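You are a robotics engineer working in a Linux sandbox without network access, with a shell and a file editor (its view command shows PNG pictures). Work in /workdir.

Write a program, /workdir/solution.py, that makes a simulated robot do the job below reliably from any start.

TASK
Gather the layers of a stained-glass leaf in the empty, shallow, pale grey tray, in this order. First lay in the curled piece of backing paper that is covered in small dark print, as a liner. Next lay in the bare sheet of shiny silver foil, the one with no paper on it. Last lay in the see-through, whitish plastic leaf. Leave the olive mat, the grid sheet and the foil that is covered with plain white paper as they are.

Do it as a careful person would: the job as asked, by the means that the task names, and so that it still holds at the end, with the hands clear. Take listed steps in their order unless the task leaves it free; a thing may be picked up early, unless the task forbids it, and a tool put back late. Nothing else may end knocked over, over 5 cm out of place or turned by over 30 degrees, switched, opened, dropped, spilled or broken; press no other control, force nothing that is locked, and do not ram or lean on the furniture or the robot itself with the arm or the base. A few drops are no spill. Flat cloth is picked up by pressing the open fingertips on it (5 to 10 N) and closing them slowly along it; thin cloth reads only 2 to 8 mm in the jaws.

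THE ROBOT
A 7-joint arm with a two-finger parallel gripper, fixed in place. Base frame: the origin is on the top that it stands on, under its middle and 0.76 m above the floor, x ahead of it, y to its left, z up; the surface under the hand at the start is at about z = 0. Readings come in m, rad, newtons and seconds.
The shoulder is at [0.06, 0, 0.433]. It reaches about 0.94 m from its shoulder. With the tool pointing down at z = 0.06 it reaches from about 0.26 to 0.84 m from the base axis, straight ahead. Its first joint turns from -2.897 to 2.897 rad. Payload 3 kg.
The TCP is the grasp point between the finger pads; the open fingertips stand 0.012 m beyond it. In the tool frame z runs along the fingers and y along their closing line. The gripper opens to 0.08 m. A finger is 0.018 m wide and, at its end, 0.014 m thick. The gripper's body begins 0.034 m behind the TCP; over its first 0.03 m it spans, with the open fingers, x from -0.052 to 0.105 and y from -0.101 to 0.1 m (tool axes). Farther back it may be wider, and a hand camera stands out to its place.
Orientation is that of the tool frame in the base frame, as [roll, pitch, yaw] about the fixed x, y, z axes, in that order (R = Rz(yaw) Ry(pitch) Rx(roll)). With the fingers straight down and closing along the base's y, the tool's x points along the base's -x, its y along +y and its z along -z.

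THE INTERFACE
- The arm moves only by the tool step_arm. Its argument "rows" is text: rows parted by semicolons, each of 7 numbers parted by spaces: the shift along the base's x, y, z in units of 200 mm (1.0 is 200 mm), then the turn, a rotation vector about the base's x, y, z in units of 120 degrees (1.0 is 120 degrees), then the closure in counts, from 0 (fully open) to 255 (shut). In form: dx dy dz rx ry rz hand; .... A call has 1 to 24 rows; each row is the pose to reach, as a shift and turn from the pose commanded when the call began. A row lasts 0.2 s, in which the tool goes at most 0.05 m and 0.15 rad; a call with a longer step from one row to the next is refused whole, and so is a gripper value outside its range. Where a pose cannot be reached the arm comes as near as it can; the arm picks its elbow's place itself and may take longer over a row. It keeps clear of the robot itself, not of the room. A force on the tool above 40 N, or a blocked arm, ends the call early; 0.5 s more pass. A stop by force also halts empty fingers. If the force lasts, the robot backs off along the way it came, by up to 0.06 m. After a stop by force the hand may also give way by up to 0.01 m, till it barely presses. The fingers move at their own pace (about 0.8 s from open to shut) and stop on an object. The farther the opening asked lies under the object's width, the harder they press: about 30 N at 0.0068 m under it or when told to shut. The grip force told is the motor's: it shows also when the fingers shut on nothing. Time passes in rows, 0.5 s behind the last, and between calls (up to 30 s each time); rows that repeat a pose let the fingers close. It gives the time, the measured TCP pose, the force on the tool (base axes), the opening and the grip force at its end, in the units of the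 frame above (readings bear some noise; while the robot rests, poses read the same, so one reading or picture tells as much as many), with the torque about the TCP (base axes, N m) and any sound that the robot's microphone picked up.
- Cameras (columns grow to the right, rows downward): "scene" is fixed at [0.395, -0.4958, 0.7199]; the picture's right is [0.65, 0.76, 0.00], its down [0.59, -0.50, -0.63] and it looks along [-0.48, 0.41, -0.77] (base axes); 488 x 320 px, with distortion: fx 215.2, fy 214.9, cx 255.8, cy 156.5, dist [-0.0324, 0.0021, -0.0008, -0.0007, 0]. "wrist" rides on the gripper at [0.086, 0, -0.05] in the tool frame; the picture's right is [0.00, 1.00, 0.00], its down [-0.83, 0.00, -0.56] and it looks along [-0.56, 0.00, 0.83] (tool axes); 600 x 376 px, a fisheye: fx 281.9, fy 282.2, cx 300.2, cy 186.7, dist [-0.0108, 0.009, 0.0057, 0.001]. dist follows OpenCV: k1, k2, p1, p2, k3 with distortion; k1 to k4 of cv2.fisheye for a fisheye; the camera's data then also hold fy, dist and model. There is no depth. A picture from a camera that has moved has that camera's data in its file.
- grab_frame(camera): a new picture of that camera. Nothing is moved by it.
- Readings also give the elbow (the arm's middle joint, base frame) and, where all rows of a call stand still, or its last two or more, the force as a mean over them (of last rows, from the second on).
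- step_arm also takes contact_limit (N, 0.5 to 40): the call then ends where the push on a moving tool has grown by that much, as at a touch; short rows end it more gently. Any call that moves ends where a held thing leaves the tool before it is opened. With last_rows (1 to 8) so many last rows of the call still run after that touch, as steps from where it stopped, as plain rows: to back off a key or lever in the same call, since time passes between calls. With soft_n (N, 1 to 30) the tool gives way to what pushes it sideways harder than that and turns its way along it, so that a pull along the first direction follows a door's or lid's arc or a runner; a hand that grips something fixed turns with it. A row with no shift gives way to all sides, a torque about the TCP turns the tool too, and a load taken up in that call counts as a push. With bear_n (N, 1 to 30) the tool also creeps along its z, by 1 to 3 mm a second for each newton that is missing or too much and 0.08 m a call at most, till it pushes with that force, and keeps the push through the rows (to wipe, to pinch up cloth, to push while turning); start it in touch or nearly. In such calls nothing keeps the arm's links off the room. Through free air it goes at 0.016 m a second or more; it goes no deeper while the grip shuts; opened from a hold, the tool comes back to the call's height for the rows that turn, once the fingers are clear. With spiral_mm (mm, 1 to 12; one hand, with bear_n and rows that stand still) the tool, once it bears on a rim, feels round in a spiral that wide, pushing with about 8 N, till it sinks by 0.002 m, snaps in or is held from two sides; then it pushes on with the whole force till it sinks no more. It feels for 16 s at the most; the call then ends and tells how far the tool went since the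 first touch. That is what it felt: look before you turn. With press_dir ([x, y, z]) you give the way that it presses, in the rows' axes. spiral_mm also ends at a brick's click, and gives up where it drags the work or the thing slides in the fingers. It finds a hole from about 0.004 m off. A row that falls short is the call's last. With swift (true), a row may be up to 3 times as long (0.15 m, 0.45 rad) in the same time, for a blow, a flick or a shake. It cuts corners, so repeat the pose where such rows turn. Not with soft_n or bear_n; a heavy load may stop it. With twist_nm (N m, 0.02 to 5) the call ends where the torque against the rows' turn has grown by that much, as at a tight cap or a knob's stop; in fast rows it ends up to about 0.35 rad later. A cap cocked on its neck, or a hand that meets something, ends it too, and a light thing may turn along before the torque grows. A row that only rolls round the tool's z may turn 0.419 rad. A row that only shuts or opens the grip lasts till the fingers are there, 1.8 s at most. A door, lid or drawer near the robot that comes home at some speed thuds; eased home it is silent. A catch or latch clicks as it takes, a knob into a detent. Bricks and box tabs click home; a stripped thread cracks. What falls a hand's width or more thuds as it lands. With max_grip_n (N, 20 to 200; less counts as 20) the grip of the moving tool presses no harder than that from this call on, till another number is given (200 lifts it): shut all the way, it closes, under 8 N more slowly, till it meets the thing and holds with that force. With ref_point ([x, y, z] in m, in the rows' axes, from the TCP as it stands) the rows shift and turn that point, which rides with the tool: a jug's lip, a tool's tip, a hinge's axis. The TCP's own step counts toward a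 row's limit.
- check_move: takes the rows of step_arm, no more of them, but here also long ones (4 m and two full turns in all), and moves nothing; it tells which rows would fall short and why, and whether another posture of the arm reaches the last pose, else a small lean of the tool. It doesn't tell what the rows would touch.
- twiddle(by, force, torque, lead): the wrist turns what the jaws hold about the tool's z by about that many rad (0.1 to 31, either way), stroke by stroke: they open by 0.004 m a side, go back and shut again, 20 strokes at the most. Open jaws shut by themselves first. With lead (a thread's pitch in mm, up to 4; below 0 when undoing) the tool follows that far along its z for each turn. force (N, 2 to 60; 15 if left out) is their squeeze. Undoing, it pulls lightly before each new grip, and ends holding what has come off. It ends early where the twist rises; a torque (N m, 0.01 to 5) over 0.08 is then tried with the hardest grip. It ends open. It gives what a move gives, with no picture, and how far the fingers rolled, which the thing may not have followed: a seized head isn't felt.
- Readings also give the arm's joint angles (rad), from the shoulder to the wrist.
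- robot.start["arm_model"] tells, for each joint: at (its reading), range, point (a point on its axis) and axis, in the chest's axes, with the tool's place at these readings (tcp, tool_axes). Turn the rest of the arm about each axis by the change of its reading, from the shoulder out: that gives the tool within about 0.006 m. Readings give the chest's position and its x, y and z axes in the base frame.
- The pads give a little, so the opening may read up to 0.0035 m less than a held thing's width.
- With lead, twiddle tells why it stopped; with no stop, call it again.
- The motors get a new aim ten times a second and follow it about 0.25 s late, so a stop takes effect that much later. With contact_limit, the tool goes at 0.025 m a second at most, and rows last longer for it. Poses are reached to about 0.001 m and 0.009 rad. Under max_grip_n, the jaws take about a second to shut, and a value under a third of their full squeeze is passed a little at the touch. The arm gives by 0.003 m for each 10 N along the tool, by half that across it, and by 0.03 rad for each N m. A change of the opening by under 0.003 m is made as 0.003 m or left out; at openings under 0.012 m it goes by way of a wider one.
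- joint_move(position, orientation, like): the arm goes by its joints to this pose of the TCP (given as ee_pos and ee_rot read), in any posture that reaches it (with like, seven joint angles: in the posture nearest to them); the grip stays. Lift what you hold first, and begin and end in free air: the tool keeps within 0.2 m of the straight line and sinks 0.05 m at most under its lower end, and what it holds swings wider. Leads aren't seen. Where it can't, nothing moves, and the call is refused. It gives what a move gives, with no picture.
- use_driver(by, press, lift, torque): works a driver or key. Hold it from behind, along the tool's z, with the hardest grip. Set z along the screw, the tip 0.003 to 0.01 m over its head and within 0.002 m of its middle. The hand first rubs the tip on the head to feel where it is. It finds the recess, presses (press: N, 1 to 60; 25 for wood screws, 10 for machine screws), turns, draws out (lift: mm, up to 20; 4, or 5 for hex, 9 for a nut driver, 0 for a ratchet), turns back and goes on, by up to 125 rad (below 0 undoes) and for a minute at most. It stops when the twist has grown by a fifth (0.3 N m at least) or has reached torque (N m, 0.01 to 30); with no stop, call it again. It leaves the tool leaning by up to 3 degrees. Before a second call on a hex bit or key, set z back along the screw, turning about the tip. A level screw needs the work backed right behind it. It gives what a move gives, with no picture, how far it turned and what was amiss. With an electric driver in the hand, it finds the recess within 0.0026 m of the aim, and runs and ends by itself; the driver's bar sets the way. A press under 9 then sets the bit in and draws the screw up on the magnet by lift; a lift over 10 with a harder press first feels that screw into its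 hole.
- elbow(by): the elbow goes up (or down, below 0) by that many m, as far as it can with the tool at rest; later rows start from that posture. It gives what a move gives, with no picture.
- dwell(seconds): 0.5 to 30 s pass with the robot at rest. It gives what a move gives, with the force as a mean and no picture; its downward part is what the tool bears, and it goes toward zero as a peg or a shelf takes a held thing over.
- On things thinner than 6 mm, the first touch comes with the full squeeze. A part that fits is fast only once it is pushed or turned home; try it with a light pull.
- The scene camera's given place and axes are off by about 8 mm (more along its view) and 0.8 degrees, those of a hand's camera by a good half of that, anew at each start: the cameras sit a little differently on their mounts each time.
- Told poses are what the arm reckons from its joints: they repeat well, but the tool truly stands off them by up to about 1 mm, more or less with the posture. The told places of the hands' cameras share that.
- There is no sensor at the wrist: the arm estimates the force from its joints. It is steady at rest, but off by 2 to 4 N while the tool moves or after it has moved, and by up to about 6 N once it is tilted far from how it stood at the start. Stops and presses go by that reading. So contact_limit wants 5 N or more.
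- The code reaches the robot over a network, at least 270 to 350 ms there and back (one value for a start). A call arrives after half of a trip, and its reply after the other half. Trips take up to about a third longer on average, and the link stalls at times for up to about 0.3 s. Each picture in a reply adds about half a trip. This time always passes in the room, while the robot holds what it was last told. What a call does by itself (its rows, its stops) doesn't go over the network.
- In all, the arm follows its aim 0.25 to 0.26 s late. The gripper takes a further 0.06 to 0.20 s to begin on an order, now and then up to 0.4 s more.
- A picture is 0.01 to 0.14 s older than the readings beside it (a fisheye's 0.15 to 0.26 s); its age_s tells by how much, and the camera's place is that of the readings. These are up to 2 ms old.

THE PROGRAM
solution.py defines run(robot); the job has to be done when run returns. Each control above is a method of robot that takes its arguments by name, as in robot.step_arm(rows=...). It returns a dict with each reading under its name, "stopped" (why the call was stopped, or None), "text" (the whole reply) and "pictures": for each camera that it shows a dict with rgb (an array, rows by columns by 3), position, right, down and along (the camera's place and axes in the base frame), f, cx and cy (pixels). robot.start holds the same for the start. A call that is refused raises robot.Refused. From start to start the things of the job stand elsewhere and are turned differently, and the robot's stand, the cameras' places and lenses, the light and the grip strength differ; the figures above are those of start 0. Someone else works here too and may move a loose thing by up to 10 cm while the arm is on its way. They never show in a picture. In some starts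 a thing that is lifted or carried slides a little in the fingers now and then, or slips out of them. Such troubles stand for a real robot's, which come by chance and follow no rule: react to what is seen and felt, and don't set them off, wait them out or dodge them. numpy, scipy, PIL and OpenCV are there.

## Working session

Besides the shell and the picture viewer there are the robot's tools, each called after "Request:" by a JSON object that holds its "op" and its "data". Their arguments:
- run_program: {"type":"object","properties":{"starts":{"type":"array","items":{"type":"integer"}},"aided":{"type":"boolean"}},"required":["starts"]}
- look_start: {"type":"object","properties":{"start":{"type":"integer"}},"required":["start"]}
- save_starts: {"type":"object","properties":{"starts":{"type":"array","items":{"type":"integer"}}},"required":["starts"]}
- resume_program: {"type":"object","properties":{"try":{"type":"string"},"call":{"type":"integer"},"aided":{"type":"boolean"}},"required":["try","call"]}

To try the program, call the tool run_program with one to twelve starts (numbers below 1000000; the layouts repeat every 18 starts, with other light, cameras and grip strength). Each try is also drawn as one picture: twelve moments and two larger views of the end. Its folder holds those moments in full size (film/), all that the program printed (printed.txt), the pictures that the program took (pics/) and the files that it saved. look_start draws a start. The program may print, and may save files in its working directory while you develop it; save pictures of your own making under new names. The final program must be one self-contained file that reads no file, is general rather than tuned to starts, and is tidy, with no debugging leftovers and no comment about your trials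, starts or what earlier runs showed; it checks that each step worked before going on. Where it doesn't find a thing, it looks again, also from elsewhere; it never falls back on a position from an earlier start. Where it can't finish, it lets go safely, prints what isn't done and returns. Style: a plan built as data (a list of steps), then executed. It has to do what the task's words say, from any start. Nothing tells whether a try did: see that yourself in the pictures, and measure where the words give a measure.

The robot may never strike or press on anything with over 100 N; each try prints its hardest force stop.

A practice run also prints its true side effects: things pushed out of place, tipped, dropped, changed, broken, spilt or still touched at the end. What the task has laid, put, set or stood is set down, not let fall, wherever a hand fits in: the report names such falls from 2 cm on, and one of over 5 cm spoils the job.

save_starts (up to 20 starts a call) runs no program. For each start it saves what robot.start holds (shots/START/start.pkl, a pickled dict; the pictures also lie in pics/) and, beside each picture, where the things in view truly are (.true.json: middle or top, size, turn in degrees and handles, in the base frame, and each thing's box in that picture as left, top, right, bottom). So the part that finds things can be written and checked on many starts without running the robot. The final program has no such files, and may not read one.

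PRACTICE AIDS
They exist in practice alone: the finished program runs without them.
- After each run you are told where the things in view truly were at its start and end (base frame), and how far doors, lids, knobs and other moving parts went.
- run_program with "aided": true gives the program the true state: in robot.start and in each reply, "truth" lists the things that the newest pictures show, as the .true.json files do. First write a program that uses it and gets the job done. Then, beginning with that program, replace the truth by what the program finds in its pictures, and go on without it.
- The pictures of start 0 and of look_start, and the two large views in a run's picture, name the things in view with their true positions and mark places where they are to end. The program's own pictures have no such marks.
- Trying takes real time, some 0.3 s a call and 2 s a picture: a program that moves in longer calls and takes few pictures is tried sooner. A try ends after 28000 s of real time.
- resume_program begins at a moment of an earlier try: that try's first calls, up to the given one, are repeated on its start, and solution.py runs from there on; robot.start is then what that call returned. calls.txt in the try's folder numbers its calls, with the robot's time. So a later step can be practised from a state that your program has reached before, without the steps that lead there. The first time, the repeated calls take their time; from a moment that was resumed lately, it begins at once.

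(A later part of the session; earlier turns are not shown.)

Request:
{"op": "run_program", "data": {"starts": [108,109,110,111,112,113,114,115,124]}}

```text
start 108: the program ran to its end; ended at 175 s after 100 calls; force stops 0; side effects: none; picture: runs/019_start108/film.png
truly, at the start (base frame, m): printed backing paper middle [0.298, 0.165, 0.004], its own corners [[0.289, 0.118, 0.01], [0.357, 0.119, 0.001], [0.356, 0.213, 0.0], [0.287, 0.212, 0.01]], 77% lying open; marker tray middle [0.209, 0.519, 0.011], turned 175.0 degrees; flat foil piece middle [0.58, 0.1, 0.0], its own corners [[0.514, 0.045, 0.0], [0.653, 0.055, 0.0], [0.646, 0.155, 0.0], [0.507, 0.145, 0.0]], 100% lying open; uncolored acetate leaf middle [0.135, 0.402, 0.0], its own corners [[0.101, 0.393, 0.0], [0.145, 0.367, 0.0], [0.164, 0.41, 0.0], [0.127, 0.436, 0.0]], 100% lying open; glue bottle middle [-0.05, 0.6, 0.088], turned 0.0 degrees; pen pot middle [0.05, 0.585, 0.049], turned 0.0 degrees; glue stick middle [-0.12, 0.61, 0.049], turned 0.0 degrees; pencil middle [-0.07, 0.4, 0.004], turned 80.0 degrees; tape dispenser middle [-0.27, 0.595, 0.036], turned 0.0 degrees; bone folder middle [0.263, 0.39, 0.003], turned 8.0 degrees; eraser middle [-0.12, 0.285, 0.006], turned 15.0 degrees; press bed middle [-0.3, 0.425, 0.04], slid to 0.0 (shut 0.0, open 0.23); lid middle [0.39, 0.59, 0.066], turned 0.0 degrees; bead jar middle [0.39, 0.59, 0.034], turned 0.0 degrees; white backing paper middle [0.191, 0.195, 0.003], its own corners [[0.13, 0.134, 0.001], [0.221, 0.18, 0.018], [0.257, 0.255, 0.007], [0.11, 0.222, 0.001]], 95% lying open
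truly, at the end (base frame, m): printed backing paper middle [0.198, 0.514, 0.007], its own corners [[0.242, 0.481, 0.004], [0.248, 0.571, 0.004], [0.154, 0.576, 0.004], [0.154, 0.507, 0.004]], 77% lying open; marker tray middle [0.213, 0.526, 0.011], turned 175.0 degrees; flat foil piece middle [0.204, 0.552, 0.008], its own corners [[0.137, 0.51, 0.022], [0.266, 0.496, 0.012], [0.276, 0.594, 0.004], [0.142, 0.607, 0.01]], 100% lying open; uncolored acetate leaf middle [0.218, 0.544, 0.01], its own corners [[0.184, 0.536, 0.009], [0.226, 0.509, 0.009], [0.246, 0.551, 0.006], [0.211, 0.578, 0.011]], 100% lying open; bone folder middle [0.263, 0.39, 0.003], turned 8.0 degrees; lid middle [0.39, 0.59, 0.066], turned 0.0 degrees; pen pot middle [0.05, 0.585, 0.049], turned 0.0 degrees; bead jar middle [0.39, 0.59, 0.034], turned 0.0 degrees; alcohol spray bottle trigger middle [0.469, 0.59, 0.18], turned to -0.0 degrees (shut 0.0, open 20.0); fine tip cap middle [0.419, 0.385, 0.007], turned 176.0 degrees; fine tip cap middle [0.397, 0.35, 0.008], turned 107.0 degrees; glue bottle middle [-0.05, 0.6, 0.088], turned 0.0 degrees; fine tip cap middle [0.437, 0.386, 0.007], turned 9.0 degrees; alcohol spray bottle middle [0.5, 0.59, 0.112], turned 0.0 degrees; marker middle [0.413, 0.308, 0.008], turned 176.0 degrees; marker middle [0.384, 0.274, 0.008], turned -138.0 degrees
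truly, parts that move: press bed slides from 0 (shut) to 230 (open) mm: 0 at the start, 0 to 0 on the way, 0 at the end; alcohol spray bottle trigger turns from 0 (shut) to 20 (open) degrees: -0 at the start, -0 to -0 on the way, -0 at the end
The paper, the foil and the leaf lie in the tray.

start 109: the program ran to its end; ended at 188 s after 100 calls; force stops 0; side effects: none; picture: runs/019_start109/film.png
truly, at the start (base frame, m): printed backing paper middle [0.298, 0.115, 0.004], its own corners [[0.289, 0.068, 0.01], [0.357, 0.069, 0.001], [0.356, 0.163, 0.0], [0.287, 0.162, 0.01]], 77% lying open; marker tray middle [0.2, 0.505, 0.011], turned 94.0 degrees; flat foil piece middle [0.58, 0.05, 0.0], its own corners [[0.514, -0.005, 0.0], [0.653, 0.005, 0.0], [0.646, 0.105, 0.0], [0.507, 0.095, 0.0]], 100% lying open; uncolored acetate leaf middle [0.135, 0.352, 0.0], its own corners [[0.101, 0.343, 0.0], [0.145, 0.317, 0.0], [0.164, 0.36, 0.0], [0.127, 0.386, 0.0]], 100% lying open; alcohol spray bottle trigger middle [0.469, 0.54, 0.18], turned to -0.0 degrees (shut 0.0, open 20.0); fine tip cap middle [0.397, 0.3, 0.008], turned 28.0 degrees; fine tip cap middle [0.419, 0.335, 0.007], turned 176.0 degrees; marker middle [0.413, 0.258, 0.008], turned 176.0 degrees; fine tip cap middle [0.437, 0.336, 0.007], turned 9.0 degrees; marker middle [0.384, 0.224, 0.008], turned 5.0 degrees; marker middle [0.449, 0.26, 0.007], turned 9.0 degrees; fine tip cap middle [0.47, 0.288, 0.007], turned -176.0 degrees; bone folder middle [0.263, 0.34, 0.003], turned 8.0 degrees; brush tip cap middle [0.41, 0.213, 0.008], turned 176.0 degrees; lid middle [0.39, 0.54, 0.066], turned 0.0 degrees; brush tip cap middle [0.457, 0.215, 0.007], turned 9.0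 degrees
truly, at the end (base frame, m): printed backing paper middle [0.197, 0.491, 0.007], its own corners [[0.248, 0.469, 0.004], [0.233, 0.558, 0.004], [0.14, 0.543, 0.004], [0.156, 0.475, 0.004]], 78% lying open; marker tray middle [0.202, 0.505, 0.011], turned 94.0 degrees; flat foil piece middle [0.194, 0.529, 0.01], its own corners [[0.139, 0.475, 0.023], [0.264, 0.487, 0.015], [0.251, 0.583, 0.021], [0.125, 0.571, 0.015]], 100% lying open; uncolored acetate leaf middle [0.197, 0.529, 0.009], its own corners [[0.163, 0.527, 0.007], [0.201, 0.494, 0.012], [0.227, 0.532, 0.007], [0.195, 0.564, 0.008]], 100% lying open; pen pot middle [0.05, 0.535, 0.049], turned 0.0 degrees; lid middle [0.39, 0.54, 0.066], turned 0.0 degrees; bone folder middle [0.263, 0.34, 0.003], turned 8.0 degrees; bead jar middle [0.39, 0.54, 0.034], turned 0.0 degrees; alcohol spray bottle trigger middle [0.469, 0.54, 0.18], turned to -0.0 degrees (shut 0.0, open 20.0); glue bottle middle [-0.05, 0.55, 0.088], turned 0.0 degrees; fine tip cap middle [0.419, 0.335, 0.007], turned 176.0 degrees; fine tip cap middle [0.397, 0.3, 0.008], turned 83.0 degrees; alcohol spray bottle middle [0.5, 0.54, 0.112], turned 0.0 degrees; fine tip cap middle [0.437, 0.336, 0.007], turned 9.0 degrees; glue stick middle [-0.12, 0.56, 0.049], turned 0.0 degrees; marker middle [0.413, 0.258, 0.008], turned 176.0 degrees
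truly, parts that move: alcohol spray bottle trigger turns from 0 (shut) to 20 (open) degrees: -0 at the start, -0 to -0 on the way, -0 at the end
The paper, the foil and the leaf lie in the tray.

start 110: the program ran to its end; ended at 180 s after 101 calls; force stops 1, the hardest at 40 N; side effects: none; picture: runs/019_start110/film.png
truly, at the start (base frame, m): printed backing paper middle [0.298, 0.165, 0.004], its own corners [[0.289, 0.118, 0.01], [0.357, 0.119, 0.001], [0.356, 0.213, 0.0], [0.287, 0.212, 0.01]], 77% lying open; marker tray middle [0.224, 0.564, 0.011], turned -170.0 degrees; flat foil piece middle [0.58, 0.1, 0.0], its own corners [[0.514, 0.045, 0.0], [0.653, 0.055, 0.0], [0.646, 0.155, 0.0], [0.507, 0.145, 0.0]], 100% lying open; uncolored acetate leaf middle [0.135, 0.402, 0.0], its own corners [[0.101, 0.393, 0.0], [0.145, 0.367, 0.0], [0.164, 0.41, 0.0], [0.127, 0.436, 0.0]], 100% lying open; bone folder middle [0.263, 0.39, 0.003], turned 8.0 degrees; fine tip cap middle [0.397, 0.35, 0.008], turned 28.0 degrees; fine tip cap middle [0.419, 0.385, 0.007], turned 176.0 degrees; marker middle [0.384, 0.274, 0.008], turned 5.0 degrees; lid middle [0.39, 0.59, 0.066], turned 0.0 degrees; marker middle [0.413, 0.308, 0.008], turned 176.0 degrees; fine tip cap middle [0.437, 0.386, 0.007], turned 9.0 degrees; grid paper sheet middle [0.198, 0.2, 0.0], its own corners [[-0.018, 0.06, 0.0], [0.414, 0.06, 0.0], [0.414, 0.34, 0.0], [-0.018, 0.34, 0.0]], 100% lying open; white backing paper middle [0.191, 0.195, 0.003], its own corners [[0.13, 0.134, 0.001], [0.221, 0.18, 0.018], [0.257, 0.255, 0.007], [0.11, 0.222, 0.001]], 95% lying open; pen pot middle [0.05, 0.585, 0.049], turned 0.0 degrees; crinkled foil piece middle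 [0.186, 0.184, 0.002], its own corners [[0.131, 0.123, 0.0], [0.243, 0.15, 0.004], [0.239, 0.244, 0.004], [0.115, 0.216, 0.001]], 100% lying open; bead jar middle [0.39, 0.59, 0.034], turned 0.0 degrees
truly, at the end (base frame, m): printed backing paper middle [0.229, 0.55, 0.007], its own corners [[0.281, 0.532, 0.005], [0.259, 0.619, 0.004], [0.168, 0.596, 0.004], [0.189, 0.53, 0.004]], 78% lying open; marker tray middle [0.224, 0.564, 0.011], turned -170.0 degrees; flat foil piece middle [0.213, 0.585, 0.006], its own corners [[0.157, 0.525, 0.006], [0.289, 0.548, 0.005], [0.271, 0.646, 0.004], [0.138, 0.621, 0.009]], 100% lying open; uncolored acetate leaf middle [0.213, 0.586, 0.012], its own corners [[0.18, 0.581, 0.005], [0.22, 0.551, 0.012], [0.238, 0.59, 0.005], [0.209, 0.62, 0.012]], 100% lying open; lid middle [0.39, 0.59, 0.066], turned 0.0 degrees; pen pot middle [0.05, 0.585, 0.049], turned 0.0 degrees; bead jar middle [0.39, 0.59, 0.034], turned 0.0 degrees; bone folder middle [0.263, 0.39, 0.003], turned 8.0 degrees; alcohol spray bottle trigger middle [0.469, 0.59, 0.18], turned to -0.0 degrees (shut 0.0, open 20.0); glue bottle middle [-0.05, 0.6, 0.088], turned 0.0 degrees; alcohol spray bottle middle [0.5, 0.59, 0.112], turned 0.0 degrees; fine tip cap middle [0.419, 0.385, 0.007], turned 176.0 degrees; fine tip cap middle [0.396, 0.35, 0.008], turned 156.0 degrees; fine tip cap middle [0.437, 0.386, 0.007], turned 9.0 degrees; marker middle [0.413, 0.308, 0.008], turned 176.0 degrees; marker middle [0.384, 0.274, 0.008], turned -176.0 degrees
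truly, parts that move: alcohol spray bottle trigger turns from 0 (shut) to 20 (open) degrees: -0 at the start, -0 to -0 on the way, -0 at the end
The paper, the foil and the leaf lie in the tray.

start 111: the program ran to its end; ended at 210 s after 126 calls; force stops 4, the hardest at 40 N; side effects: none; picture: runs/019_start111/film.png
truly, at the start (base frame, m): printed backing paper middle [0.298, 0.165, 0.004], its own corners [[0.289, 0.118, 0.01], [0.357, 0.119, 0.001], [0.356, 0.213, 0.0], [0.287, 0.212, 0.01]], 77% lying open; marker tray middle [0.207, 0.527, 0.011], turned -175.0 degrees; flat foil piece middle [0.58, 0.1, 0.0], its own corners [[0.514, 0.045, 0.0], [0.653, 0.055, 0.0], [0.646, 0.155, 0.0], [0.507, 0.145, 0.0]], 100% lying open; uncolored acetate leaf middle [0.135, 0.402, 0.0], its own corners [[0.101, 0.393, 0.0], [0.145, 0.367, 0.0], [0.164, 0.41, 0.0], [0.127, 0.436, 0.0]], 100% lying open; bone folder middle [0.263, 0.39, 0.003], turned 8.0 degrees; alcohol spray bottle trigger middle [0.469, 0.59, 0.18], turned to -0.0 degrees (shut 0.0, open 20.0); lid middle [0.39, 0.59, 0.066], turned 0.0 degrees; pen pot middle [0.05, 0.585, 0.049], turned 0.0 degrees; fine tip cap middle [0.397, 0.35, 0.008], turned 28.0 degrees; bead jar middle [0.39, 0.59, 0.034], turned 0.0 degrees; fine tip cap middle [0.419, 0.385, 0.007], turned 176.0 degrees; marker middle [0.384, 0.274, 0.008], turned 5.0 degrees; fine tip cap middle [0.437, 0.386, 0.007], turned 9.0 degrees; marker middle [0.413, 0.308, 0.008], turned 176.0 degrees; grid paper sheet middle [0.198, 0.2, 0.0], its own corners [[-0.018, 0.06, 0.0], [0.414, 0.06, 0.0], [0.414, 0.34, 0.0], [-0.018, 0.34, 0.0]], 100% lying open; white backing paper middle [0.191, 0.195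, 0.003], its own corners [[0.13, 0.134, 0.001], [0.221, 0.18, 0.018], [0.257, 0.255, 0.007], [0.11, 0.222, 0.001]], 95% lying open
truly, at the end (base frame, m): printed backing paper middle [0.194, 0.521, 0.007], its own corners [[0.246, 0.5, 0.005], [0.229, 0.589, 0.004], [0.136, 0.571, 0.004], [0.153, 0.504, 0.004]], 77% lying open; marker tray middle [0.208, 0.537, 0.011], turned -178.0 degrees; flat foil piece middle [0.187, 0.56, 0.008], its own corners [[0.13, 0.502, 0.012], [0.261, 0.521, 0.014], [0.247, 0.619, 0.007], [0.114, 0.598, 0.013]], 100% lying open; uncolored acetate leaf middle [0.192, 0.563, 0.01], its own corners [[0.157, 0.567, 0.01], [0.188, 0.527, 0.01], [0.221, 0.559, 0.005], [0.197, 0.597, 0.01]], 100% lying open; bone folder middle [0.263, 0.39, 0.003], turned 8.0 degrees; pen pot middle [0.05, 0.585, 0.049], turned 0.0 degrees; lid middle [0.39, 0.59, 0.066], turned 0.0 degrees; bead jar middle [0.39, 0.59, 0.034], turned 0.0 degrees; alcohol spray bottle trigger middle [0.469, 0.59, 0.18], turned to -0.0 degrees (shut 0.0, open 20.0); glue bottle middle [-0.05, 0.6, 0.088], turned 0.0 degrees; fine tip cap middle [0.419, 0.385, 0.007], turned 176.0 degrees; fine tip cap middle [0.397, 0.35, 0.007], turned 109.0 degrees; fine tip cap middle [0.437, 0.386, 0.007], turned 9.0 degrees; alcohol spray bottle middle [0.5, 0.59, 0.112], turned 0.0 degrees; marker middle [0.413, 0.308, 0.008], turned 176.0 degrees; marker middle [0.384, 0.274, 0.008], turned 118.0 degrees
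truly, parts that move: alcohol spray bottle trigger turns from 0 (shut) to 20 (open) degrees: -0 at the start, -0 to -0 on the way, -0 at the end
Could not pick up the leaf: it did not come along
The paper, the foil and the leaf lie in the tray.

start 112: the program ran to its end; ended at 452 s after 291 calls; force stops 0; side effects: none; picture: runs/019_start112/film.png
truly, at the start (base frame, m): printed backing paper middle [0.248, 0.165, 0.004], its own corners [[0.239, 0.118, 0.01], [0.307, 0.119, 0.001], [0.306, 0.213, 0.0], [0.237, 0.212, 0.01]], 77% lying open; marker tray middle [0.195, 0.565, 0.011], turned 175.0 degrees; flat foil piece middle [0.53, 0.1, 0.0], its own corners [[0.464, 0.045, 0.0], [0.603, 0.055, 0.0], [0.596, 0.155, 0.0], [0.457, 0.145, 0.0]], 100% lying open; uncolored acetate leaf middle [0.085, 0.402, 0.0], its own corners [[0.051, 0.393, 0.0], [0.095, 0.367, 0.0], [0.114, 0.41, 0.0], [0.077, 0.436, 0.0]], 100% lying open; marker middle [0.425, 0.261, 0.007], turned -176.0 degrees; marker middle [0.399, 0.31, 0.007], turned 9.0 degrees; brush tip cap middle [0.407, 0.265, 0.007], turned 9.0 degrees; fine tip cap middle [0.42, 0.338, 0.007], turned -176.0 degrees; marker middle [0.363, 0.308, 0.008], turned 176.0 degrees; brush tip cap middle [0.36, 0.263, 0.008], turned 176.0 degrees; marker middle [0.334, 0.274, 0.008], turned 5.0 degrees; fine tip cap middle [0.347, 0.35, 0.008], turned 28.0 degrees; brush tip cap middle [0.428, 0.216, 0.007], turned -176.0 degrees; fine tip cap middle [0.387, 0.386, 0.007], turned 9.0 degrees; fine tip cap middle [0.369, 0.385, 0.007], turned 176.0 degrees; brush tip cap middle [0.327, 0.229, 0.008], turned -23.0 degrees
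truly, at the end (base frame, m): printed backing paper middle [0.174, 0.547, 0.007], its own corners [[0.222, 0.518, 0.004], [0.219, 0.608, 0.004], [0.125, 0.605, 0.004], [0.131, 0.537, 0.004]], 77% lying open; marker tray middle [0.195, 0.565, 0.011], turned 175.0 degrees; flat foil piece middle [0.174, 0.586, 0.013], its own corners [[0.133, 0.538, 0.01], [0.229, 0.542, 0.017], [0.226, 0.61, 0.032], [0.123, 0.613, 0.034]], 68% lying open; uncolored acetate leaf middle [0.184, 0.547, 0.018], its own corners [[0.15, 0.54, 0.015], [0.191, 0.512, 0.021], [0.213, 0.553, 0.02], [0.177, 0.581, 0.016]], 100% lying open; bone folder middle [0.213, 0.39, 0.003], turned 8.0 degrees; pencil middle [-0.12, 0.4, 0.004], turned 80.0 degrees; pen pot middle [0.0, 0.585, 0.049], turned 0.0 degrees; grid paper sheet middle [0.148, 0.2, 0.0], its own corners [[-0.068, 0.06, 0.0], [0.364, 0.06, 0.0], [0.364, 0.34, 0.0], [-0.068, 0.34, 0.0]], 100% lying open; white backing paper middle [0.146, 0.194, 0.003], its own corners [[0.093, 0.125, 0.001], [0.177, 0.183, 0.015], [0.202, 0.262, 0.008], [0.061, 0.21, 0.001]], 95% lying open; crinkled foil piece middle [0.141, 0.182, 0.002], its own corners [[0.095, 0.115, 0.001], [0.203, 0.156, 0.005], [0.186, 0.249, 0.004], [0.067, 0.205, 0.001]], 100% lying open; glue bottle middle [-0.1, 0.6, 0.088], turned 0.0 degrees; eraser middle [-0.17, 0.285, 0.006], turned 15.0 degrees; silicone mat middle [0.183, 0.167, 0.001], its own corners [[0.134, 0.074, 0.001], [0.276, 0.118, 0.001], [0.233, 0.26, 0.001], [0.09, 0.216, 0.001]], 100% lying open; fine tip cap middle [0.346, 0.35, 0.008], turned 125.0 degrees; glue stick middle [-0.17, 0.61, 0.049], turned 0.0 degrees; marker middle [0.334, 0.274, 0.008], turned 157.0 degrees
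truly, parts that move: alcohol spray bottle trigger turns from 0 (shut) to 20 (open) degrees: -0 at the start, -0 to -0 on the way, -0 at the end; heat tool switch turns from -12 (shut) to 12 (open) degrees: -12 at the start, -12 to -12 on the way, -12 at the end
Could not see the leaf lie in the tray: it does not show there
Could not find the plastic leaf: it is nowhere to be seen
Could not find the plastic leaf: it is nowhere to be seen
Could not find the plastic leaf: it is nowhere to be seen
Could not find the plastic leaf: it is nowhere to be seen
Could not find the plastic leaf: it is nowhere to be seen
Not done: find the plastic leaf; pick up the leaf; carry the leaf to the tray; lay the leaf in; see the leaf lie in the tray

start 113: the program ran to its end; ended at 175 s after 100 calls; force stops 0; side effects: none; picture: runs/019_start113/film.png
truly, at the start (base frame, m): printed backing paper middle [0.298, 0.165, 0.004], its own corners [[0.289, 0.118, 0.01], [0.357, 0.119, 0.001], [0.356, 0.213, 0.0], [0.287, 0.212, 0.01]], 77% lying open; marker tray middle [0.219, 0.528, 0.011], turned 170.0 degrees; flat foil piece middle [0.58, 0.1, 0.0], its own corners [[0.514, 0.045, 0.0], [0.653, 0.055, 0.0], [0.646, 0.155, 0.0], [0.507, 0.145, 0.0]], 100% lying open; uncolored acetate leaf middle [0.135, 0.402, 0.0], its own corners [[0.101, 0.393, 0.0], [0.145, 0.367, 0.0], [0.164, 0.41, 0.0], [0.127, 0.436, 0.0]], 100% lying open; bone folder middle [0.263, 0.39, 0.003], turned 8.0 degrees; pen pot middle [0.05, 0.585, 0.049], turned 0.0 degrees; white backing paper middle [0.191, 0.195, 0.003], its own corners [[0.13, 0.134, 0.001], [0.221, 0.18, 0.018], [0.257, 0.255, 0.007], [0.11, 0.222, 0.001]], 95% lying open; pencil middle [-0.07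, 0.4, 0.004], turned 80.0 degrees; grid paper sheet middle [0.198, 0.2, 0.0], its own corners [[-0.018, 0.06, 0.0], [0.414, 0.06, 0.0], [0.414, 0.34, 0.0], [-0.018, 0.34, 0.0]], 100% lying open; crinkled foil piece middle [0.186, 0.184, 0.002], its own corners [[0.131, 0.123, 0.0], [0.243, 0.15, 0.004], [0.239, 0.244, 0.004], [0.115, 0.216, 0.001]], 100% lying open; glue bottle middle [-0.05, 0.6, 0.088], turned 0.0 degrees; silicone mat middle [0.233, 0.167, 0.001], its own corners [[0.184, 0.074, 0.001], [0.326, 0.118, 0.001], [0.283, 0.26, 0.001], [0.14, 0.216, 0.001]], 100% lying open; eraser middle [-0.12, 0.285, 0.006], turned 15.0 degrees; fine tip cap middle [0.397, 0.35, 0.008], turned 28.0 degrees; marker middle [0.384, 0.274, 0.008], turned 5.0 degrees; fine tip cap middle [0.419, 0.385, 0.007], turned 176.0 degrees
truly, at the end (base frame, m): printed backing paper middle [0.191, 0.517, 0.007], its own corners [[0.237, 0.486, 0.005], [0.238, 0.577, 0.004], [0.144, 0.577, 0.004], [0.148, 0.508, 0.004]], 78% lying open; marker tray middle [0.219, 0.528, 0.011], turned 170.0 degrees; flat foil piece middle [0.199, 0.555, 0.009], its own corners [[0.132, 0.511, 0.022], [0.261, 0.499, 0.011], [0.271, 0.598, 0.008], [0.138, 0.608, 0.022]], 100% lying open; uncolored acetate leaf middle [0.208, 0.55, 0.008], its own corners [[0.175, 0.541, 0.007], [0.218, 0.515, 0.009], [0.237, 0.558, 0.006], [0.201, 0.584, 0.006]], 100% lying open; bone folder middle [0.263, 0.39, 0.003], turned 8.0 degrees; lid middle [0.39, 0.59, 0.066], turned 0.0 degrees; pen pot middle [0.05, 0.585, 0.049], turned 0.0 degrees; bead jar middle [0.39, 0.59, 0.034], turned 0.0 degrees; alcohol spray bottle trigger middle [0.469, 0.59, 0.18], turned to -0.0 degrees (shut 0.0, open 20.0); fine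 tip cap middle [0.419, 0.385, 0.007], turned 176.0 degrees; fine tip cap middle [0.397, 0.35, 0.008], turned 75.0 degrees; glue bottle middle [-0.05, 0.6, 0.088], turned 0.0 degrees; fine tip cap middle [0.437, 0.386, 0.007], turned 9.0 degrees; alcohol spray bottle middle [0.5, 0.59, 0.112], turned 0.0 degrees; marker middle [0.413, 0.308, 0.008], turned 176.0 degrees; marker middle [0.384, 0.274, 0.008], turned 56.0 degrees
truly, parts that move: alcohol spray bottle trigger turns from 0 (shut) to 20 (open) degrees: -0 at the start, -0 to -0 on the way, -0 at the end
The paper, the foil and the leaf lie in the tray.

start 114: the program ran to its end; ended at 278 s after 173 calls; force stops 5, the hardest at 40 N; side effects: none; picture: runs/019_start114/film.png
truly, at the start (base frame, m): printed backing paper middle [0.298, 0.165, 0.004], its own corners [[0.289, 0.118, 0.01], [0.357, 0.119, 0.001], [0.356, 0.213, 0.0], [0.287, 0.212, 0.01]], 77% lying open; marker tray middle [0.232, 0.519, 0.011], turned 9.0 degrees; flat foil piece middle [0.58, 0.1, 0.0], its own corners [[0.514, 0.045, 0.0], [0.653, 0.055, 0.0], [0.646, 0.155, 0.0], [0.507, 0.145, 0.0]], 100% lying open; uncolored acetate leaf middle [0.135, 0.402, 0.0], its own corners [[0.101, 0.393, 0.0], [0.145, 0.367, 0.0], [0.164, 0.41, 0.0], [0.127, 0.436, 0.0]], 100% lying open; pen pot middle [0.05, 0.585, 0.049], turned 0.0 degrees; glue bottle middle [-0.05, 0.6, 0.088], turned 0.0 degrees; pencil middle [-0.07, 0.4, 0.004], turned 80.0 degrees; glue stick middle [-0.12, 0.61, 0.049], turned 0.0 degrees; bone folder middle [0.263, 0.39, 0.003], turned 8.0 degrees; eraser middle [-0.12, 0.285, 0.006], turned 15.0 degrees; white backing paper middle [0.191, 0.195, 0.003], its own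 corners [[0.13, 0.134, 0.001], [0.221, 0.18, 0.018], [0.257, 0.255, 0.007], [0.11, 0.222, 0.001]], 95% lying open; grid paper sheet middle [0.198, 0.2, 0.0], its own corners [[-0.018, 0.06, 0.0], [0.414, 0.06, 0.0], [0.414, 0.34, 0.0], [-0.018, 0.34, 0.0]], 100% lying open; crinkled foil piece middle [0.186, 0.184, 0.002], its own corners [[0.131, 0.123, 0.0], [0.243, 0.15, 0.004], [0.239, 0.244, 0.004], [0.115, 0.216, 0.001]], 100% lying open; lid middle [0.39, 0.59, 0.066], turned 0.0 degrees; thank-you card middle [0.28, 0.578, 0.65], its own corners [[0.209, 0.522, 0.65], [0.357, 0.529, 0.65], [0.351, 0.634, 0.65], [0.203, 0.627, 0.65]], 100% lying open; alcohol spray bottle trigger middle [0.469, 0.59, 0.18], turned to -0.0 degrees (shut 0.0, open 20.0)
truly, at the end (base frame, m): printed backing paper middle [0.222, 0.524, 0.007], its own corners [[0.273, 0.501, 0.004], [0.26, 0.59, 0.004], [0.167, 0.577, 0.004], [0.181, 0.509, 0.004]], 78% lying open; marker tray middle [0.227, 0.537, 0.011], turned 2.0 degrees; flat foil piece middle [0.222, 0.56, 0.009], its own corners [[0.159, 0.51, 0.017], [0.288, 0.511, 0.016], [0.288, 0.61, 0.015], [0.153, 0.607, 0.008]], 100% lying open; uncolored acetate leaf middle [0.216, 0.557, 0.008], its own corners [[0.188, 0.536, 0.008], [0.238, 0.529, 0.009], [0.239, 0.575, 0.006], [0.195, 0.585, 0.006]], 100% lying open; lid middle [0.39, 0.59, 0.066], turned 0.0 degrees; bone folder middle [0.263, 0.39, 0.003], turned 8.0 degrees; bead jar middle [0.39, 0.59, 0.034], turned 0.0 degrees; pen pot middle [0.05, 0.585, 0.049], turned 0.0 degrees; alcohol spray bottle trigger middle [0.469, 0.59, 0.18], turned to -0.0 degrees (shut 0.0, open 20.0); fine tip cap middle [0.419, 0.385, 0.007], turned 176.0 degrees; fine tip cap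 middle [0.397, 0.35, 0.008], turned -151.0 degrees; fine tip cap middle [0.437, 0.386, 0.007], turned 9.0 degrees; alcohol spray bottle middle [0.5, 0.59, 0.112], turned 0.0 degrees; glue bottle middle [-0.05, 0.6, 0.088], turned 0.0 degrees; marker middle [0.413, 0.308, 0.008], turned 176.0 degrees; marker middle [0.384, 0.274, 0.008], turned -129.0 degrees
truly, parts that move: alcohol spray bottle trigger turns from 0 (shut) to 20 (open) degrees: -0 at the start, -0 to -0 on the way, -0 at the end
Could not pick up the leaf: it did not come along
Could not pick up the leaf: it did not come along
Could not pick up the leaf: it did not come along
The paper, the foil and the leaf lie in the tray.

start 115: the program ran to its end; ended at 192 s after 100 calls; force stops 0; side effects: none; picture: runs/019_start115/film.png
truly, at the start (base frame, m): printed backing paper middle [0.298, 0.165, 0.004], its own corners [[0.289, 0.118, 0.01], [0.357, 0.119, 0.001], [0.356, 0.213, 0.0], [0.287, 0.212, 0.01]], 77% lying open; marker tray middle [0.205, 0.537, 0.011], turned 1.0 degrees; flat foil piece middle [0.58, 0.1, 0.0], its own corners [[0.514, 0.045, 0.0], [0.653, 0.055, 0.0], [0.646, 0.155, 0.0], [0.507, 0.145, 0.0]], 100% lying open; uncolored acetate leaf middle [0.135, 0.402, 0.0], its own corners [[0.101, 0.393, 0.0], [0.145, 0.367, 0.0], [0.164, 0.41, 0.0], [0.127, 0.436, 0.0]], 100% lying open; pen pot middle [0.05, 0.585, 0.049], turned 0.0 degrees; glue bottle middle [-0.05, 0.6, 0.088], turned 0.0 degrees; bone folder middle [0.263, 0.39, 0.003], turned 8.0 degrees; lid middle [0.39, 0.59, 0.066], turned 0.0 degrees; pencil middle [-0.07, 0.4, 0.004], turned 80.0 degrees; glue stick middle [-0.12, 0.61, 0.049], turned 0.0 degrees; alcohol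 spray bottle trigger middle [0.469, 0.59, 0.18], turned to -0.0 degrees (shut 0.0, open 20.0); bead jar middle [0.39, 0.59, 0.034], turned 0.0 degrees; fine tip cap middle [0.397, 0.35, 0.008], turned 28.0 degrees; grid paper sheet middle [0.198, 0.2, 0.0], its own corners [[-0.018, 0.06, 0.0], [0.414, 0.06, 0.0], [0.414, 0.34, 0.0], [-0.018, 0.34, 0.0]], 100% lying open; white backing paper middle [0.191, 0.195, 0.003], its own corners [[0.13, 0.134, 0.001], [0.221, 0.18, 0.018], [0.257, 0.255, 0.007], [0.11, 0.222, 0.001]], 95% lying open; fine tip cap middle [0.419, 0.385, 0.007], turned 176.0 degrees
truly, at the end (base frame, m): printed backing paper middle [0.191, 0.526, 0.007], its own corners [[0.24, 0.501, 0.004], [0.227, 0.593, 0.004], [0.135, 0.578, 0.004], [0.149, 0.51, 0.004]], 78% lying open; marker tray middle [0.205, 0.537, 0.011], turned 1.0 degrees; flat foil piece middle [0.181, 0.563, 0.01], its own corners [[0.122, 0.511, 0.026], [0.251, 0.518, 0.012], [0.242, 0.614, 0.018], [0.112, 0.609, 0.019]], 100% lying open; uncolored acetate leaf middle [0.188, 0.556, 0.008], its own corners [[0.155, 0.545, 0.007], [0.2, 0.522, 0.007], [0.216, 0.566, 0.007], [0.177, 0.589, 0.009]], 100% lying open; pen pot middle [0.05, 0.585, 0.049], turned 0.0 degrees; lid middle [0.39, 0.59, 0.066], turned 0.0 degrees; bone folder middle [0.263, 0.39, 0.003], turned 8.0 degrees; bead jar middle [0.39, 0.59, 0.034], turned 0.0 degrees; alcohol spray bottle trigger middle [0.469, 0.59, 0.18], turned to -0.0 degrees (shut 0.0, open 20.0); glue bottle middle [-0.05, 0.6, 0.088], turned 0.0 degrees; fine tip cap middle [0.419, 0.385, 0.007], turned 176.0 degrees; fine tip cap middle [0.397, 0.351, 0.008], turned -137.0 degrees; fine tip cap middle [0.437, 0.386, 0.007], turned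 9.0 degrees; alcohol spray bottle middle [0.5, 0.59, 0.112], turned 0.0 degrees; marker middle [0.413, 0.308, 0.008], turned 176.0 degrees; marker middle [0.384, 0.274, 0.008], turned -118.0 degrees
truly, parts that move: alcohol spray bottle trigger turns from 0 (shut) to 20 (open) degrees: -0 at the start, -0 to -0 on the way, -0 at the end
The paper, the foil and the leaf lie in the tray.

start 124: the program ran to its end; ended at 205 s after 113 calls; force stops 1, the hardest at 40 N; side effects: none; picture: runs/019_start124/film.png
truly, at the start (base frame, m): printed backing paper middle [0.248, 0.115, 0.004], its own corners [[0.239, 0.068, 0.01], [0.307, 0.069, 0.001], [0.306, 0.163, 0.0], [0.237, 0.162, 0.01]], 77% lying open; marker tray middle [0.184, 0.495, 0.011], turned 83.0 degrees; flat foil piece middle [0.53, 0.05, 0.0], its own corners [[0.464, -0.005, 0.0], [0.603, 0.005, 0.0], [0.596, 0.105, 0.0], [0.457, 0.095, 0.0]], 100% lying open; uncolored acetate leaf middle [0.085, 0.352, 0.0], its own corners [[0.051, 0.343, 0.0], [0.095, 0.317, 0.0], [0.114, 0.36, 0.0], [0.077, 0.386, 0.0]], 100% lying open; pen pot middle [0.0, 0.535, 0.049], turned 0.0 degrees; bone folder middle [0.213, 0.34, 0.003], turned 8.0 degrees; lid middle [0.34, 0.54, 0.066], turned 0.0 degrees; glue bottle middle [-0.1, 0.55, 0.088], turned 0.0 degrees; bead jar middle [0.34, 0.54, 0.034], turned 0.0 degrees; alcohol spray bottle trigger middle [0.419, 0.54, 0.18], turned to -0.0 degrees (shut 0.0, open 20.0); pencil middle [-0.12, 0.35, 0.004], turned 80.0 degrees; fine tip cap middle [0.369, 0.335, 0.007], turned 176.0 degrees; fine tip cap middle [0.347, 0.3, 0.008], turned 28.0 degrees; fine tip cap middle [0.387, 0.336, 0.007], turned 9.0 degrees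; alcohol spray bottle middle [0.45, 0.54, 0.112], turned 0.0 degrees; marker middle [0.363, 0.258, 0.008], turned 176.0 degrees
truly, at the end (base frame, m): printed backing paper middle [0.178, 0.482, 0.007], its own corners [[0.222, 0.447, 0.005], [0.23, 0.537, 0.004], [0.136, 0.546, 0.004], [0.134, 0.476, 0.004]], 77% lying open; marker tray middle [0.184, 0.495, 0.011], turned 83.0 degrees; flat foil piece middle [0.185, 0.518, 0.008], its own corners [[0.115, 0.48, 0.007], [0.239, 0.458, 0.01], [0.258, 0.555, 0.018], [0.127, 0.576, 0.008]], 100% lying open; uncolored acetate leaf middle [0.177, 0.52, 0.01], its own corners [[0.144, 0.509, 0.009], [0.189, 0.487, 0.015], [0.205, 0.53, 0.01], [0.166, 0.553, 0.005]], 100% lying open; lid middle [0.34, 0.54, 0.066], turned 0.0 degrees; bead jar middle [0.34, 0.54, 0.034], turned 0.0 degrees; bone folder middle [0.213, 0.34, 0.003], turned 8.0 degrees; pen pot middle [0.0, 0.535, 0.049], turned 0.0 degrees; alcohol spray bottle trigger middle [0.419, 0.54, 0.18], turned to -0.0 degrees (shut 0.0, open 20.0); fine tip cap middle [0.369, 0.335, 0.007], turned 176.0 degrees; alcohol spray bottle middle [0.45, 0.54, 0.112], turned 0.0 degrees; fine tip cap middle [0.347, 0.3, 0.008], turned 84.0 degrees; fine tip cap middle [0.387, 0.336, 0.007], turned 9.0 degrees; glue bottle middle [-0.1, 0.55, 0.088], turned 0.0 degrees; marker middle [0.363, 0.258, 0.008], turned 176.0 degrees; marker middle [0.333, 0.225, 0.008], turned 96.0 degrees
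truly, parts that move: alcohol spray bottle trigger turns from 0 (shut) to 20 (open) degrees: -0 at the start, -0 to -0 on the way, -0 at the end
The paper, the foil and the leaf lie in the tray.
```

```bash
cd /workdir; sed -n '/find the plastic leaf/,$p' runs/019_start114/log.txt | cut -c1-170; echo ------; sed -n '/find the plastic leaf/,/carry the leaf/p' runs/019_start111/log.txt | cut -c1-170
```

```text
== find the plastic leaf
    find_leaf [136, 403] a0 r1.33 | 
    find_leaf [135, 403] a0 r0.39 | 
    find_leaf [132, 399] a0 r0.89 | 
    find_leaf [483, -124] a0 r0.05 | 
  #75 pic x15_find_leaf p[136, 393, 171] w80.0
    find_leaf [135, 402] a0 r1.33 | 
  #78 pic x16_find_leaf p[135, 392, 111] w80.0
    find_leaf [135, 402] a0 r1.33 | 
== pick up the leaf
  #79 t146 p[140.0,402.4,60.6] y90 r+0.4 F[-0.2,0.9,-2.9] w58.0 g0.1   
  #80 t148 p[140.9,402.1,15.7] y90 r+0.4 F[-0.3,1.5,-0.3] w58.0 g0.0 contact_limit   
  #81 t150 p[140.8,402.1,13.2] y90 r+0.5 F[0.0,1.7,0.2] w58.0 g0.1   
  #82 t151 p[140.8,402.3,12.8] y90 r+0.7 F[-2.6,-4.9,21.3] w58.0 g0.7   
  #83 t153 p[141.9,402.6,13.1] y90 r+0.8 F[0.1,3.0,0.0] w52.0 g0.2  STOP stopped in row 2: the force on the tool passed its limit at 40 N (the readings are from after the
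  #84 t155 p[152.4,402.4,13.2] y90 r+0.7 F[-0.7,2.3,1.9] w27.8 g1.3   
  #85 t157 p[152.6,402.3,23.4] y90 r+0.3 F[0.0,1.5,-1.9] w27.1 g0.1   
  #86 t158 p[152.0,401.8,64.7] y90 r-0.4 F[-0.2,1.4,-1.3] w27.1 g0.1   
  #87 t159 p[152.1,401.9,64.6] y90 r-0.4 F[-0.3,1.4,-1.2] w27.1 g0.0   
  #88 pic x17_pick_leaf p[152, 402, 65] w27.1
    find_leaf [133, 405] a0 r1.33 | 
!! SETBACK Setback('it did not come along')
  #89 t161 p[152.1,401.9,64.6] y90 r-0.4 F[-0.4,1.4,-1.2] w27.1 g0.0   
  #90 t162 p[152.1,401.9,64.6] y90 r-0.4 F[-0.4,1.4,-1.2] w27.1 g0.1   
  #91 pic x18_pick_leaf p[152, 402, 65] w27.1
    find_leaf [133, 405] a0 r1.33 | 
  #92 t164 p[152.3,401.8,69.8] y90 r-0.3 F[-0.3,2.1,-0.7] w27.1 g0.0   
== find the plastic leaf
  #96 pic x19_find_leaf p[135, 392, 170] w79.6
    find_leaf [134, 405] a0 r1.33 | 
  #99 pic x20_find_leaf p[133, 395, 110] w79.6
    find_leaf [136, 406] a0 r1.33 | 
== pick up the leaf
  #100 t174 p[139.2,402.4,59.1] y45 r+0.5 F[0.8,1.2,-2.6] w57.8 g0.0   
  #101 t177 p[139.1,402.0,13.9] y45 r+0.4 F[0.2,1.8,-1.2] w57.8 g0.1 contact_limit   
  #102 t179 p[139.4,402.4,13.5] y45 r+0.3 F[0.9,1.9,-1.8] w57.6 g0.0  STOP stopped in row 3: the force on the tool passed its limit at 40 N (the readings are from after t
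  #103 t180 p[138.5,402.6,14.1] y45 r+0.4 F[-0.7,3.2,-0.6] w57.8 g0.1  STOP stopped in row 2: the force on the tool passed its limit at 40 N (the readings are from after 
  #104 t182 p[138.9,402.5,13.3] y45 r+0.2 F[-1.4,-1.9,15.2] w57.6 g0.0   
  #105 t183 p[139.1,402.6,13.8] y45 r+0.3 F[0.3,2.0,0.1] w57.6 g0.1  STOP stopped in row 1: the force on the tool passed its limit at 40 N (the readings are from after th
  #106 t185 p[138.4,402.8,13.4] y45 r+0.2 F[-1.7,0.9,8.7] w57.6 g0.0   
  #107 t187 p[147.2,394.9,13.3] y45 r+0.4 F[-1.4,2.1,9.0] w26.2 g0.4   
  #108 t189 p[147.8,393.6,23.8] y45 r+0.6 F[-1.0,1.6,-1.8] w29.1 g0.0   
  #109 t190 p[147.3,393.4,64.9] y45 r+0.2 F[0.9,2.5,-2.3] w29.1 g0.1   
  #110 t192 p[147.4,393.6,64.7] y45 r+0.2 F[0.8,2.6,-2.0] w29.1 g0.0   
  #111 pic x21_pick_leaf p[147, 394, 65] w29.1
    find_leaf [133, 412] a0 r1.33 | 
!! SETBACK Setback('it did not come along')
  #112 t193 p[147.4,393.6,64.7] y45 r+0.2 F[0.9,2.5,-2.1] w29.1 g0.1   
  #113 t194 p[147.4,393.6,64.7] y45 r+0.2 F[0.9,2.6,-2.0] w29.1 g0.2   
  #114 pic x22_pick_leaf p[147, 394, 65] w29.1
    find_leaf [134, 412] a0 r1.33 | 
  #115 t196 p[147.6,393.3,69.6] y45 r+0.2 F[0.0,2.9,-2.3] w29.1 g0.0   
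== find the plastic leaf
  #119 pic x23_find_leaf p[135, 396, 170] w80.0
    find_leaf [134, 412] a0 r1.33 | 
  #122 pic x24_find_leaf p[132, 402, 110] w80.0
    find_leaf [132, 411] a0 r1.33 | 
== pick up the leaf
  #123 t207 p[136.6,408.6,59.5] y60 r+0.4 F[-0.7,1.7,-1.1] w58.3 g0.1   
  #124 t209 p[136.3,408.5,14.7] y60 r+0.4 F[0.8,0.6,-0.1] w58.3 g0.1 contact_limit   
  #125 t211 p[136.5,408.8,13.5] y60 r+0.2 F[-0.3,-0.7,5.1] w58.2 g0.1   
  #126 t212 p[136.7,409.0,13.4] y60 r+0.2 F[0.1,-0.5,8.7] w58.2 g0.0   
  #127 t214 p[141.6,406.3,13.5] y60 r+0.4 F[2.4,3.4,-1.0] w31.9 g0.1  STOP stopped in row 4: the force on the tool passed its limit at 40 N (the readings are from after t
  #128 t216 p[146.4,404.0,13.1] y60 r+0.3 F[-1.9,3.5,7.0] w27.1 g0.0   
  #129 t218 p[147.2,402.5,23.7] y60 r+0.2 F[0.4,2.5,-1.4] w27.3 g0.0   
  #130 t219 p[146.9,403.0,64.6] y60 r+0.3 F[-0.2,1.4,-1.4] w27.3 g0.1   
  #131 t220 p[147.0,402.8,64.2] y60 r+0.2 F[-0.1,1.5,-1.2] w27.3 g0.1   
  #132 pic x25_pick_leaf p[147, 403, 64] w27.3
    find_leaf [133, 417] a0 r1.33 | 
!! SETBACK Setback('it did not come along')
  #133 t222 p[147.0,402.8,64.2] y60 r+0.2 F[-0.1,1.5,-1.2] w27.3 g0.1   
  #134 t223 p[147.0,402.8,64.2] y60 r+0.2 F[0.0,1.4,-1.1] w27.3 g0.1   
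  #135 pic x26_pick_leaf p[147, 403, 64] w27.3
    find_leaf [135, 419] a0 r1.33 | 
  #136 t225 p[146.8,402.5,69.3] y60 r+0.2 F[-0.4,2.4,-2.3] w27.3 g0.1   
== find the plastic leaf
  #140 pic x27_find_leaf p[132, 402, 170] w79.8
    find_leaf [133, 417] a0 r1.33 | 
  #143 pic x28_find_leaf p[132, 407, 109] w79.8
    find_leaf [132, 417] a0 r1.33 | 
== pick up the leaf
  #144 t235 p[136.4,414.8,59.4] y60 r+0.5 F[2.0,0.7,-0.6] w57.8 g0.1   
  #145 t238 p[136.3,414.9,14.9] y60 r+0.5 F[-1.0,2.2,-0.2] w57.8 g0.0 contact_limit   
  #146 t239 p[136.6,415.2,13.0] y60 r+0.4 F[-2.5,0.6,7.9] w57.8 g0.5   
  #147 t240 p[136.7,415.3,12.8] y60 r+0.7 F[-1.5,-0.2,6.7] w57.8 g0.0   
  #148 t243 p[147.0,410.1,13.1] y60 r+0.8 F[-2.7,-0.9,12.5] w26.6 g1.3   
  #149 t245 p[146.8,409.0,23.6] y60 r+0.5 F[-1.0,1.6,-1.2] w26.2 g0.5   
  #150 t246 p[146.4,408.4,64.1] y60 r-0.1 F[0.6,-0.3,-2.5] w26.2 g0.4   
  #151 t248 p[146.6,408.6,65.1] y60 r-0.1 F[-0.1,0.1,-2.9] w26.2 g0.3   
  #152 pic x29_pick_leaf p[147, 409, 65] w26.2
    find_leaf [74, 482] a0 r0.02 | 
== carry the leaf to the tray
  #153 t250 p[230.2,541.4,64.2] y99 r-0.2 F[0.3,2.1,-1.2] w26.2 g0.1   
  #154 t251 p[230.0,541.1,64.4] y99 r-0.3 F[0.3,1.7,-1.4] w26.2 g0.7   
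  #155 t253 p[230.1,541.1,64.4] y99 r-0.3 F[0.4,1.6,-1.3] w26.2 g0.0   
  #156 pic x30_carry_leaf p[230, 541, 64] w26.2
    find_tray [226, 537] a2 r1.30 | 
  #160 pic x31_carry_leaf p[232, 509, 170] w26.2
    find_tray [227, 536] a2 r2.39 | 
  #162 t261 p[228.2,559.3,65.1] y92 r-0.1 F[-0.3,-0.5,-0.8] w26.2 g0.8   
  #163 t263 p[227.5,558.6,64.9] y92 r-0.1 F[-0.5,-0.4,-1.2] w26.2 g0.8   
  #164 pic x32_carry_leaf p[228, 559, 65] w26.2
    find_tray [227, 535] a3 r1.27 | 
== lay the leaf in
  #165 t265 p[227.3,557.5,64.6] y93 r-0.1 F[-0.4,-0.5,-0.5] w26.2 g0.3   
  #166 t267 p[226.5,557.2,32.1] y93 r-0.1 F[0.3,-0.2,-0.8] w26.2 g0.2 contact_limit   
  #167 t270 p[251.0,558.6,32.0] y93 r+0.0 F[-0.7,-0.1,-0.9] w78.3 g0.1   
== see the leaf lie in the tray
  #168 t272 p[251.4,558.7,45.2] y93 r+0.0 F[-1.0,-0.5,-2.7] w78.3 g0.1   
  #169 t273 p[251.5,558.5,69.4] y93 r+0.1 F[-0.6,0.5,-1.9] w78.3 g0.1   
  #173 pic x33_see_leaf p[227, 525, 169] w78.3
    find_tray [227, 537] a2 r2.29 | 
    find_leaf_in_tray [211, 555] a0 r4.28 | 
END    
------
== find the plastic leaf
    find_leaf [134, 399] a0 r1.33 | 
    find_leaf [134, 401] a0 r0.13 | 
    find_leaf [135, 400] a0 r0.46 | 
    find_leaf [466, -31] a0 r0.12 | 
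  #75 pic x15_find_leaf p[135, 389, 170] w80.1
    find_leaf [135, 399] a0 r1.33 | 
  #78 pic x16_find_leaf p[134, 389, 110] w80.1
    find_leaf [135, 400] a0 r1.33 | 
== pick up the leaf
  #79 t143 p[140.0,401.5,59.9] y105 r+0.3 F[-1.5,0.0,0.3] w58.1 g0.1   
  #80 t145 p[139.9,401.1,15.4] y105 r+0.2 F[-0.3,-0.4,1.0] w58.1 g0.1 contact_limit   
  #81 t147 p[139.8,401.0,13.7] y105 r+0.6 F[-1.4,-1.5,0.9] w58.1 g0.0   
  #82 t148 p[140.4,402.2,13.3] y105 r+0.7 F[-1.4,0.1,2.2] w58.1 g0.0  STOP stopped in row 1: the force on the tool passed its limit at 40 N (the readings are from after t
  #83 t150 p[140.4,402.4,13.0] y105 r+0.7 F[0.9,-4.3,16.8] w58.1 g0.4   
  #84 t151 p[150.8,404.9,13.2] y105 r+0.9 F[-4.9,-1.8,22.3] w28.3 g4.5   
  #85 t152 p[151.1,404.2,14.6] y105 r+0.7 F[1.0,-1.0,2.0] w27.3 g2.2  STOP stopped in row 2: the held thing left the tool; the commanded pose is now the measured one 
  #86 t154 p[151.1,404.3,24.2] y105 r+0.6 F[-1.2,-2.1,0.7] w26.9 g0.8   
  #87 t156 p[151.2,404.1,65.9] y105 r+0.2 F[0.0,-0.1,-1.0] w26.6 g0.1   
  #88 t157 p[151.3,404.1,65.9] y105 r+0.2 F[0.0,-0.1,-0.9] w26.6 g0.1   
  #89 pic x17_pick_leaf p[151, 404, 66] w26.6
    find_leaf [139, 388] a0 r1.33 | 
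!! SETBACK Setback('it did not come along')
  #90 t159 p[151.3,404.2,65.9] y105 r+0.2 F[0.0,-0.1,-1.0] w26.6 g0.0   
  #91 t160 p[151.3,404.2,65.9] y105 r+0.2 F[0.1,-0.1,-0.9] w26.6 g0.1   
  #92 pic x18_pick_leaf p[151, 404, 66] w26.6
    find_leaf [139, 388] a0 r1.33 | 
  #93 t161 p[151.1,403.9,71.1] y105 r+0.2 F[-1.3,-0.3,-1.8] w26.6 g0.2   
== find the plastic leaf
  #97 pic x19_find_leaf p[135, 390, 171] w80.1
    find_leaf [135, 389] a0 r1.33 | 
  #100 pic x20_find_leaf p[135, 378, 111] w80.1
    find_leaf [135, 389] a0 r1.33 | 
== pick up the leaf
  #101 t170 p[140.8,390.9,60.5] y105 r+0.5 F[-0.1,-0.9,1.8] w58.1 g0.1   
  #102 t173 p[140.8,390.6,16.4] y105 r+0.5 F[-0.7,-0.5,1.3] w58.1 g0.1 contact_limit   
  #103 t174 p[140.7,390.4,14.4] y105 r+0.5 F[-0.7,-0.5,0.8] w58.1 g0.0   
  #104 t176 p[140.7,391.0,13.2] y105 r+0.7 F[0.7,-3.1,20.1] w58.1 g0.5   
  #105 t177 p[140.4,390.8,13.5] y105 r+0.7 F[-0.6,-0.6,0.6] w58.1 g0.0  STOP stopped in row 1: the force on the tool passed its limit at 40 N (the readings are from after
  #106 t178 p[140.7,391.0,13.4] y105 r+0.8 F[-2.2,1.7,2.5] w58.1 g0.0  STOP stopped in row 2: the force on the tool passed its limit at 40 N (the readings are from after 
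  #107 t180 p[141.1,391.1,13.2] y105 r+0.8 F[-2.6,-3.5,16.5] w57.7 g0.1   
  #108 t181 p[151.4,394.5,13.3] y105 r+0.9 F[-3.4,-1.7,13.5] w28.7 g4.0   
  #109 t182 p[152.4,394.6,14.1] y105 r+1.1 F[-1.8,-0.2,8.3] w28.0 g2.1  STOP stopped in row 1: the force on the tool passed its limit at 40 N (the readings are from after
  #110 t184 p[152.3,394.3,24.6] y105 r+0.1 F[-1.5,-0.2,-0.2] w27.3 g0.8   
  #111 t186 p[152.3,394.3,65.0] y105 r-0.5 F[-0.1,0.7,-0.8] w27.3 g0.7   
  #112 t187 p[152.2,394.6,65.0] y105 r-0.5 F[-0.1,0.9,-0.7] w27.3 g0.3   
  #113 pic x21_pick_leaf p[152, 395, 65] w27.3
    find_leaf [133, 443] a0 r0.08 | 
== carry the leaf to the tray
```

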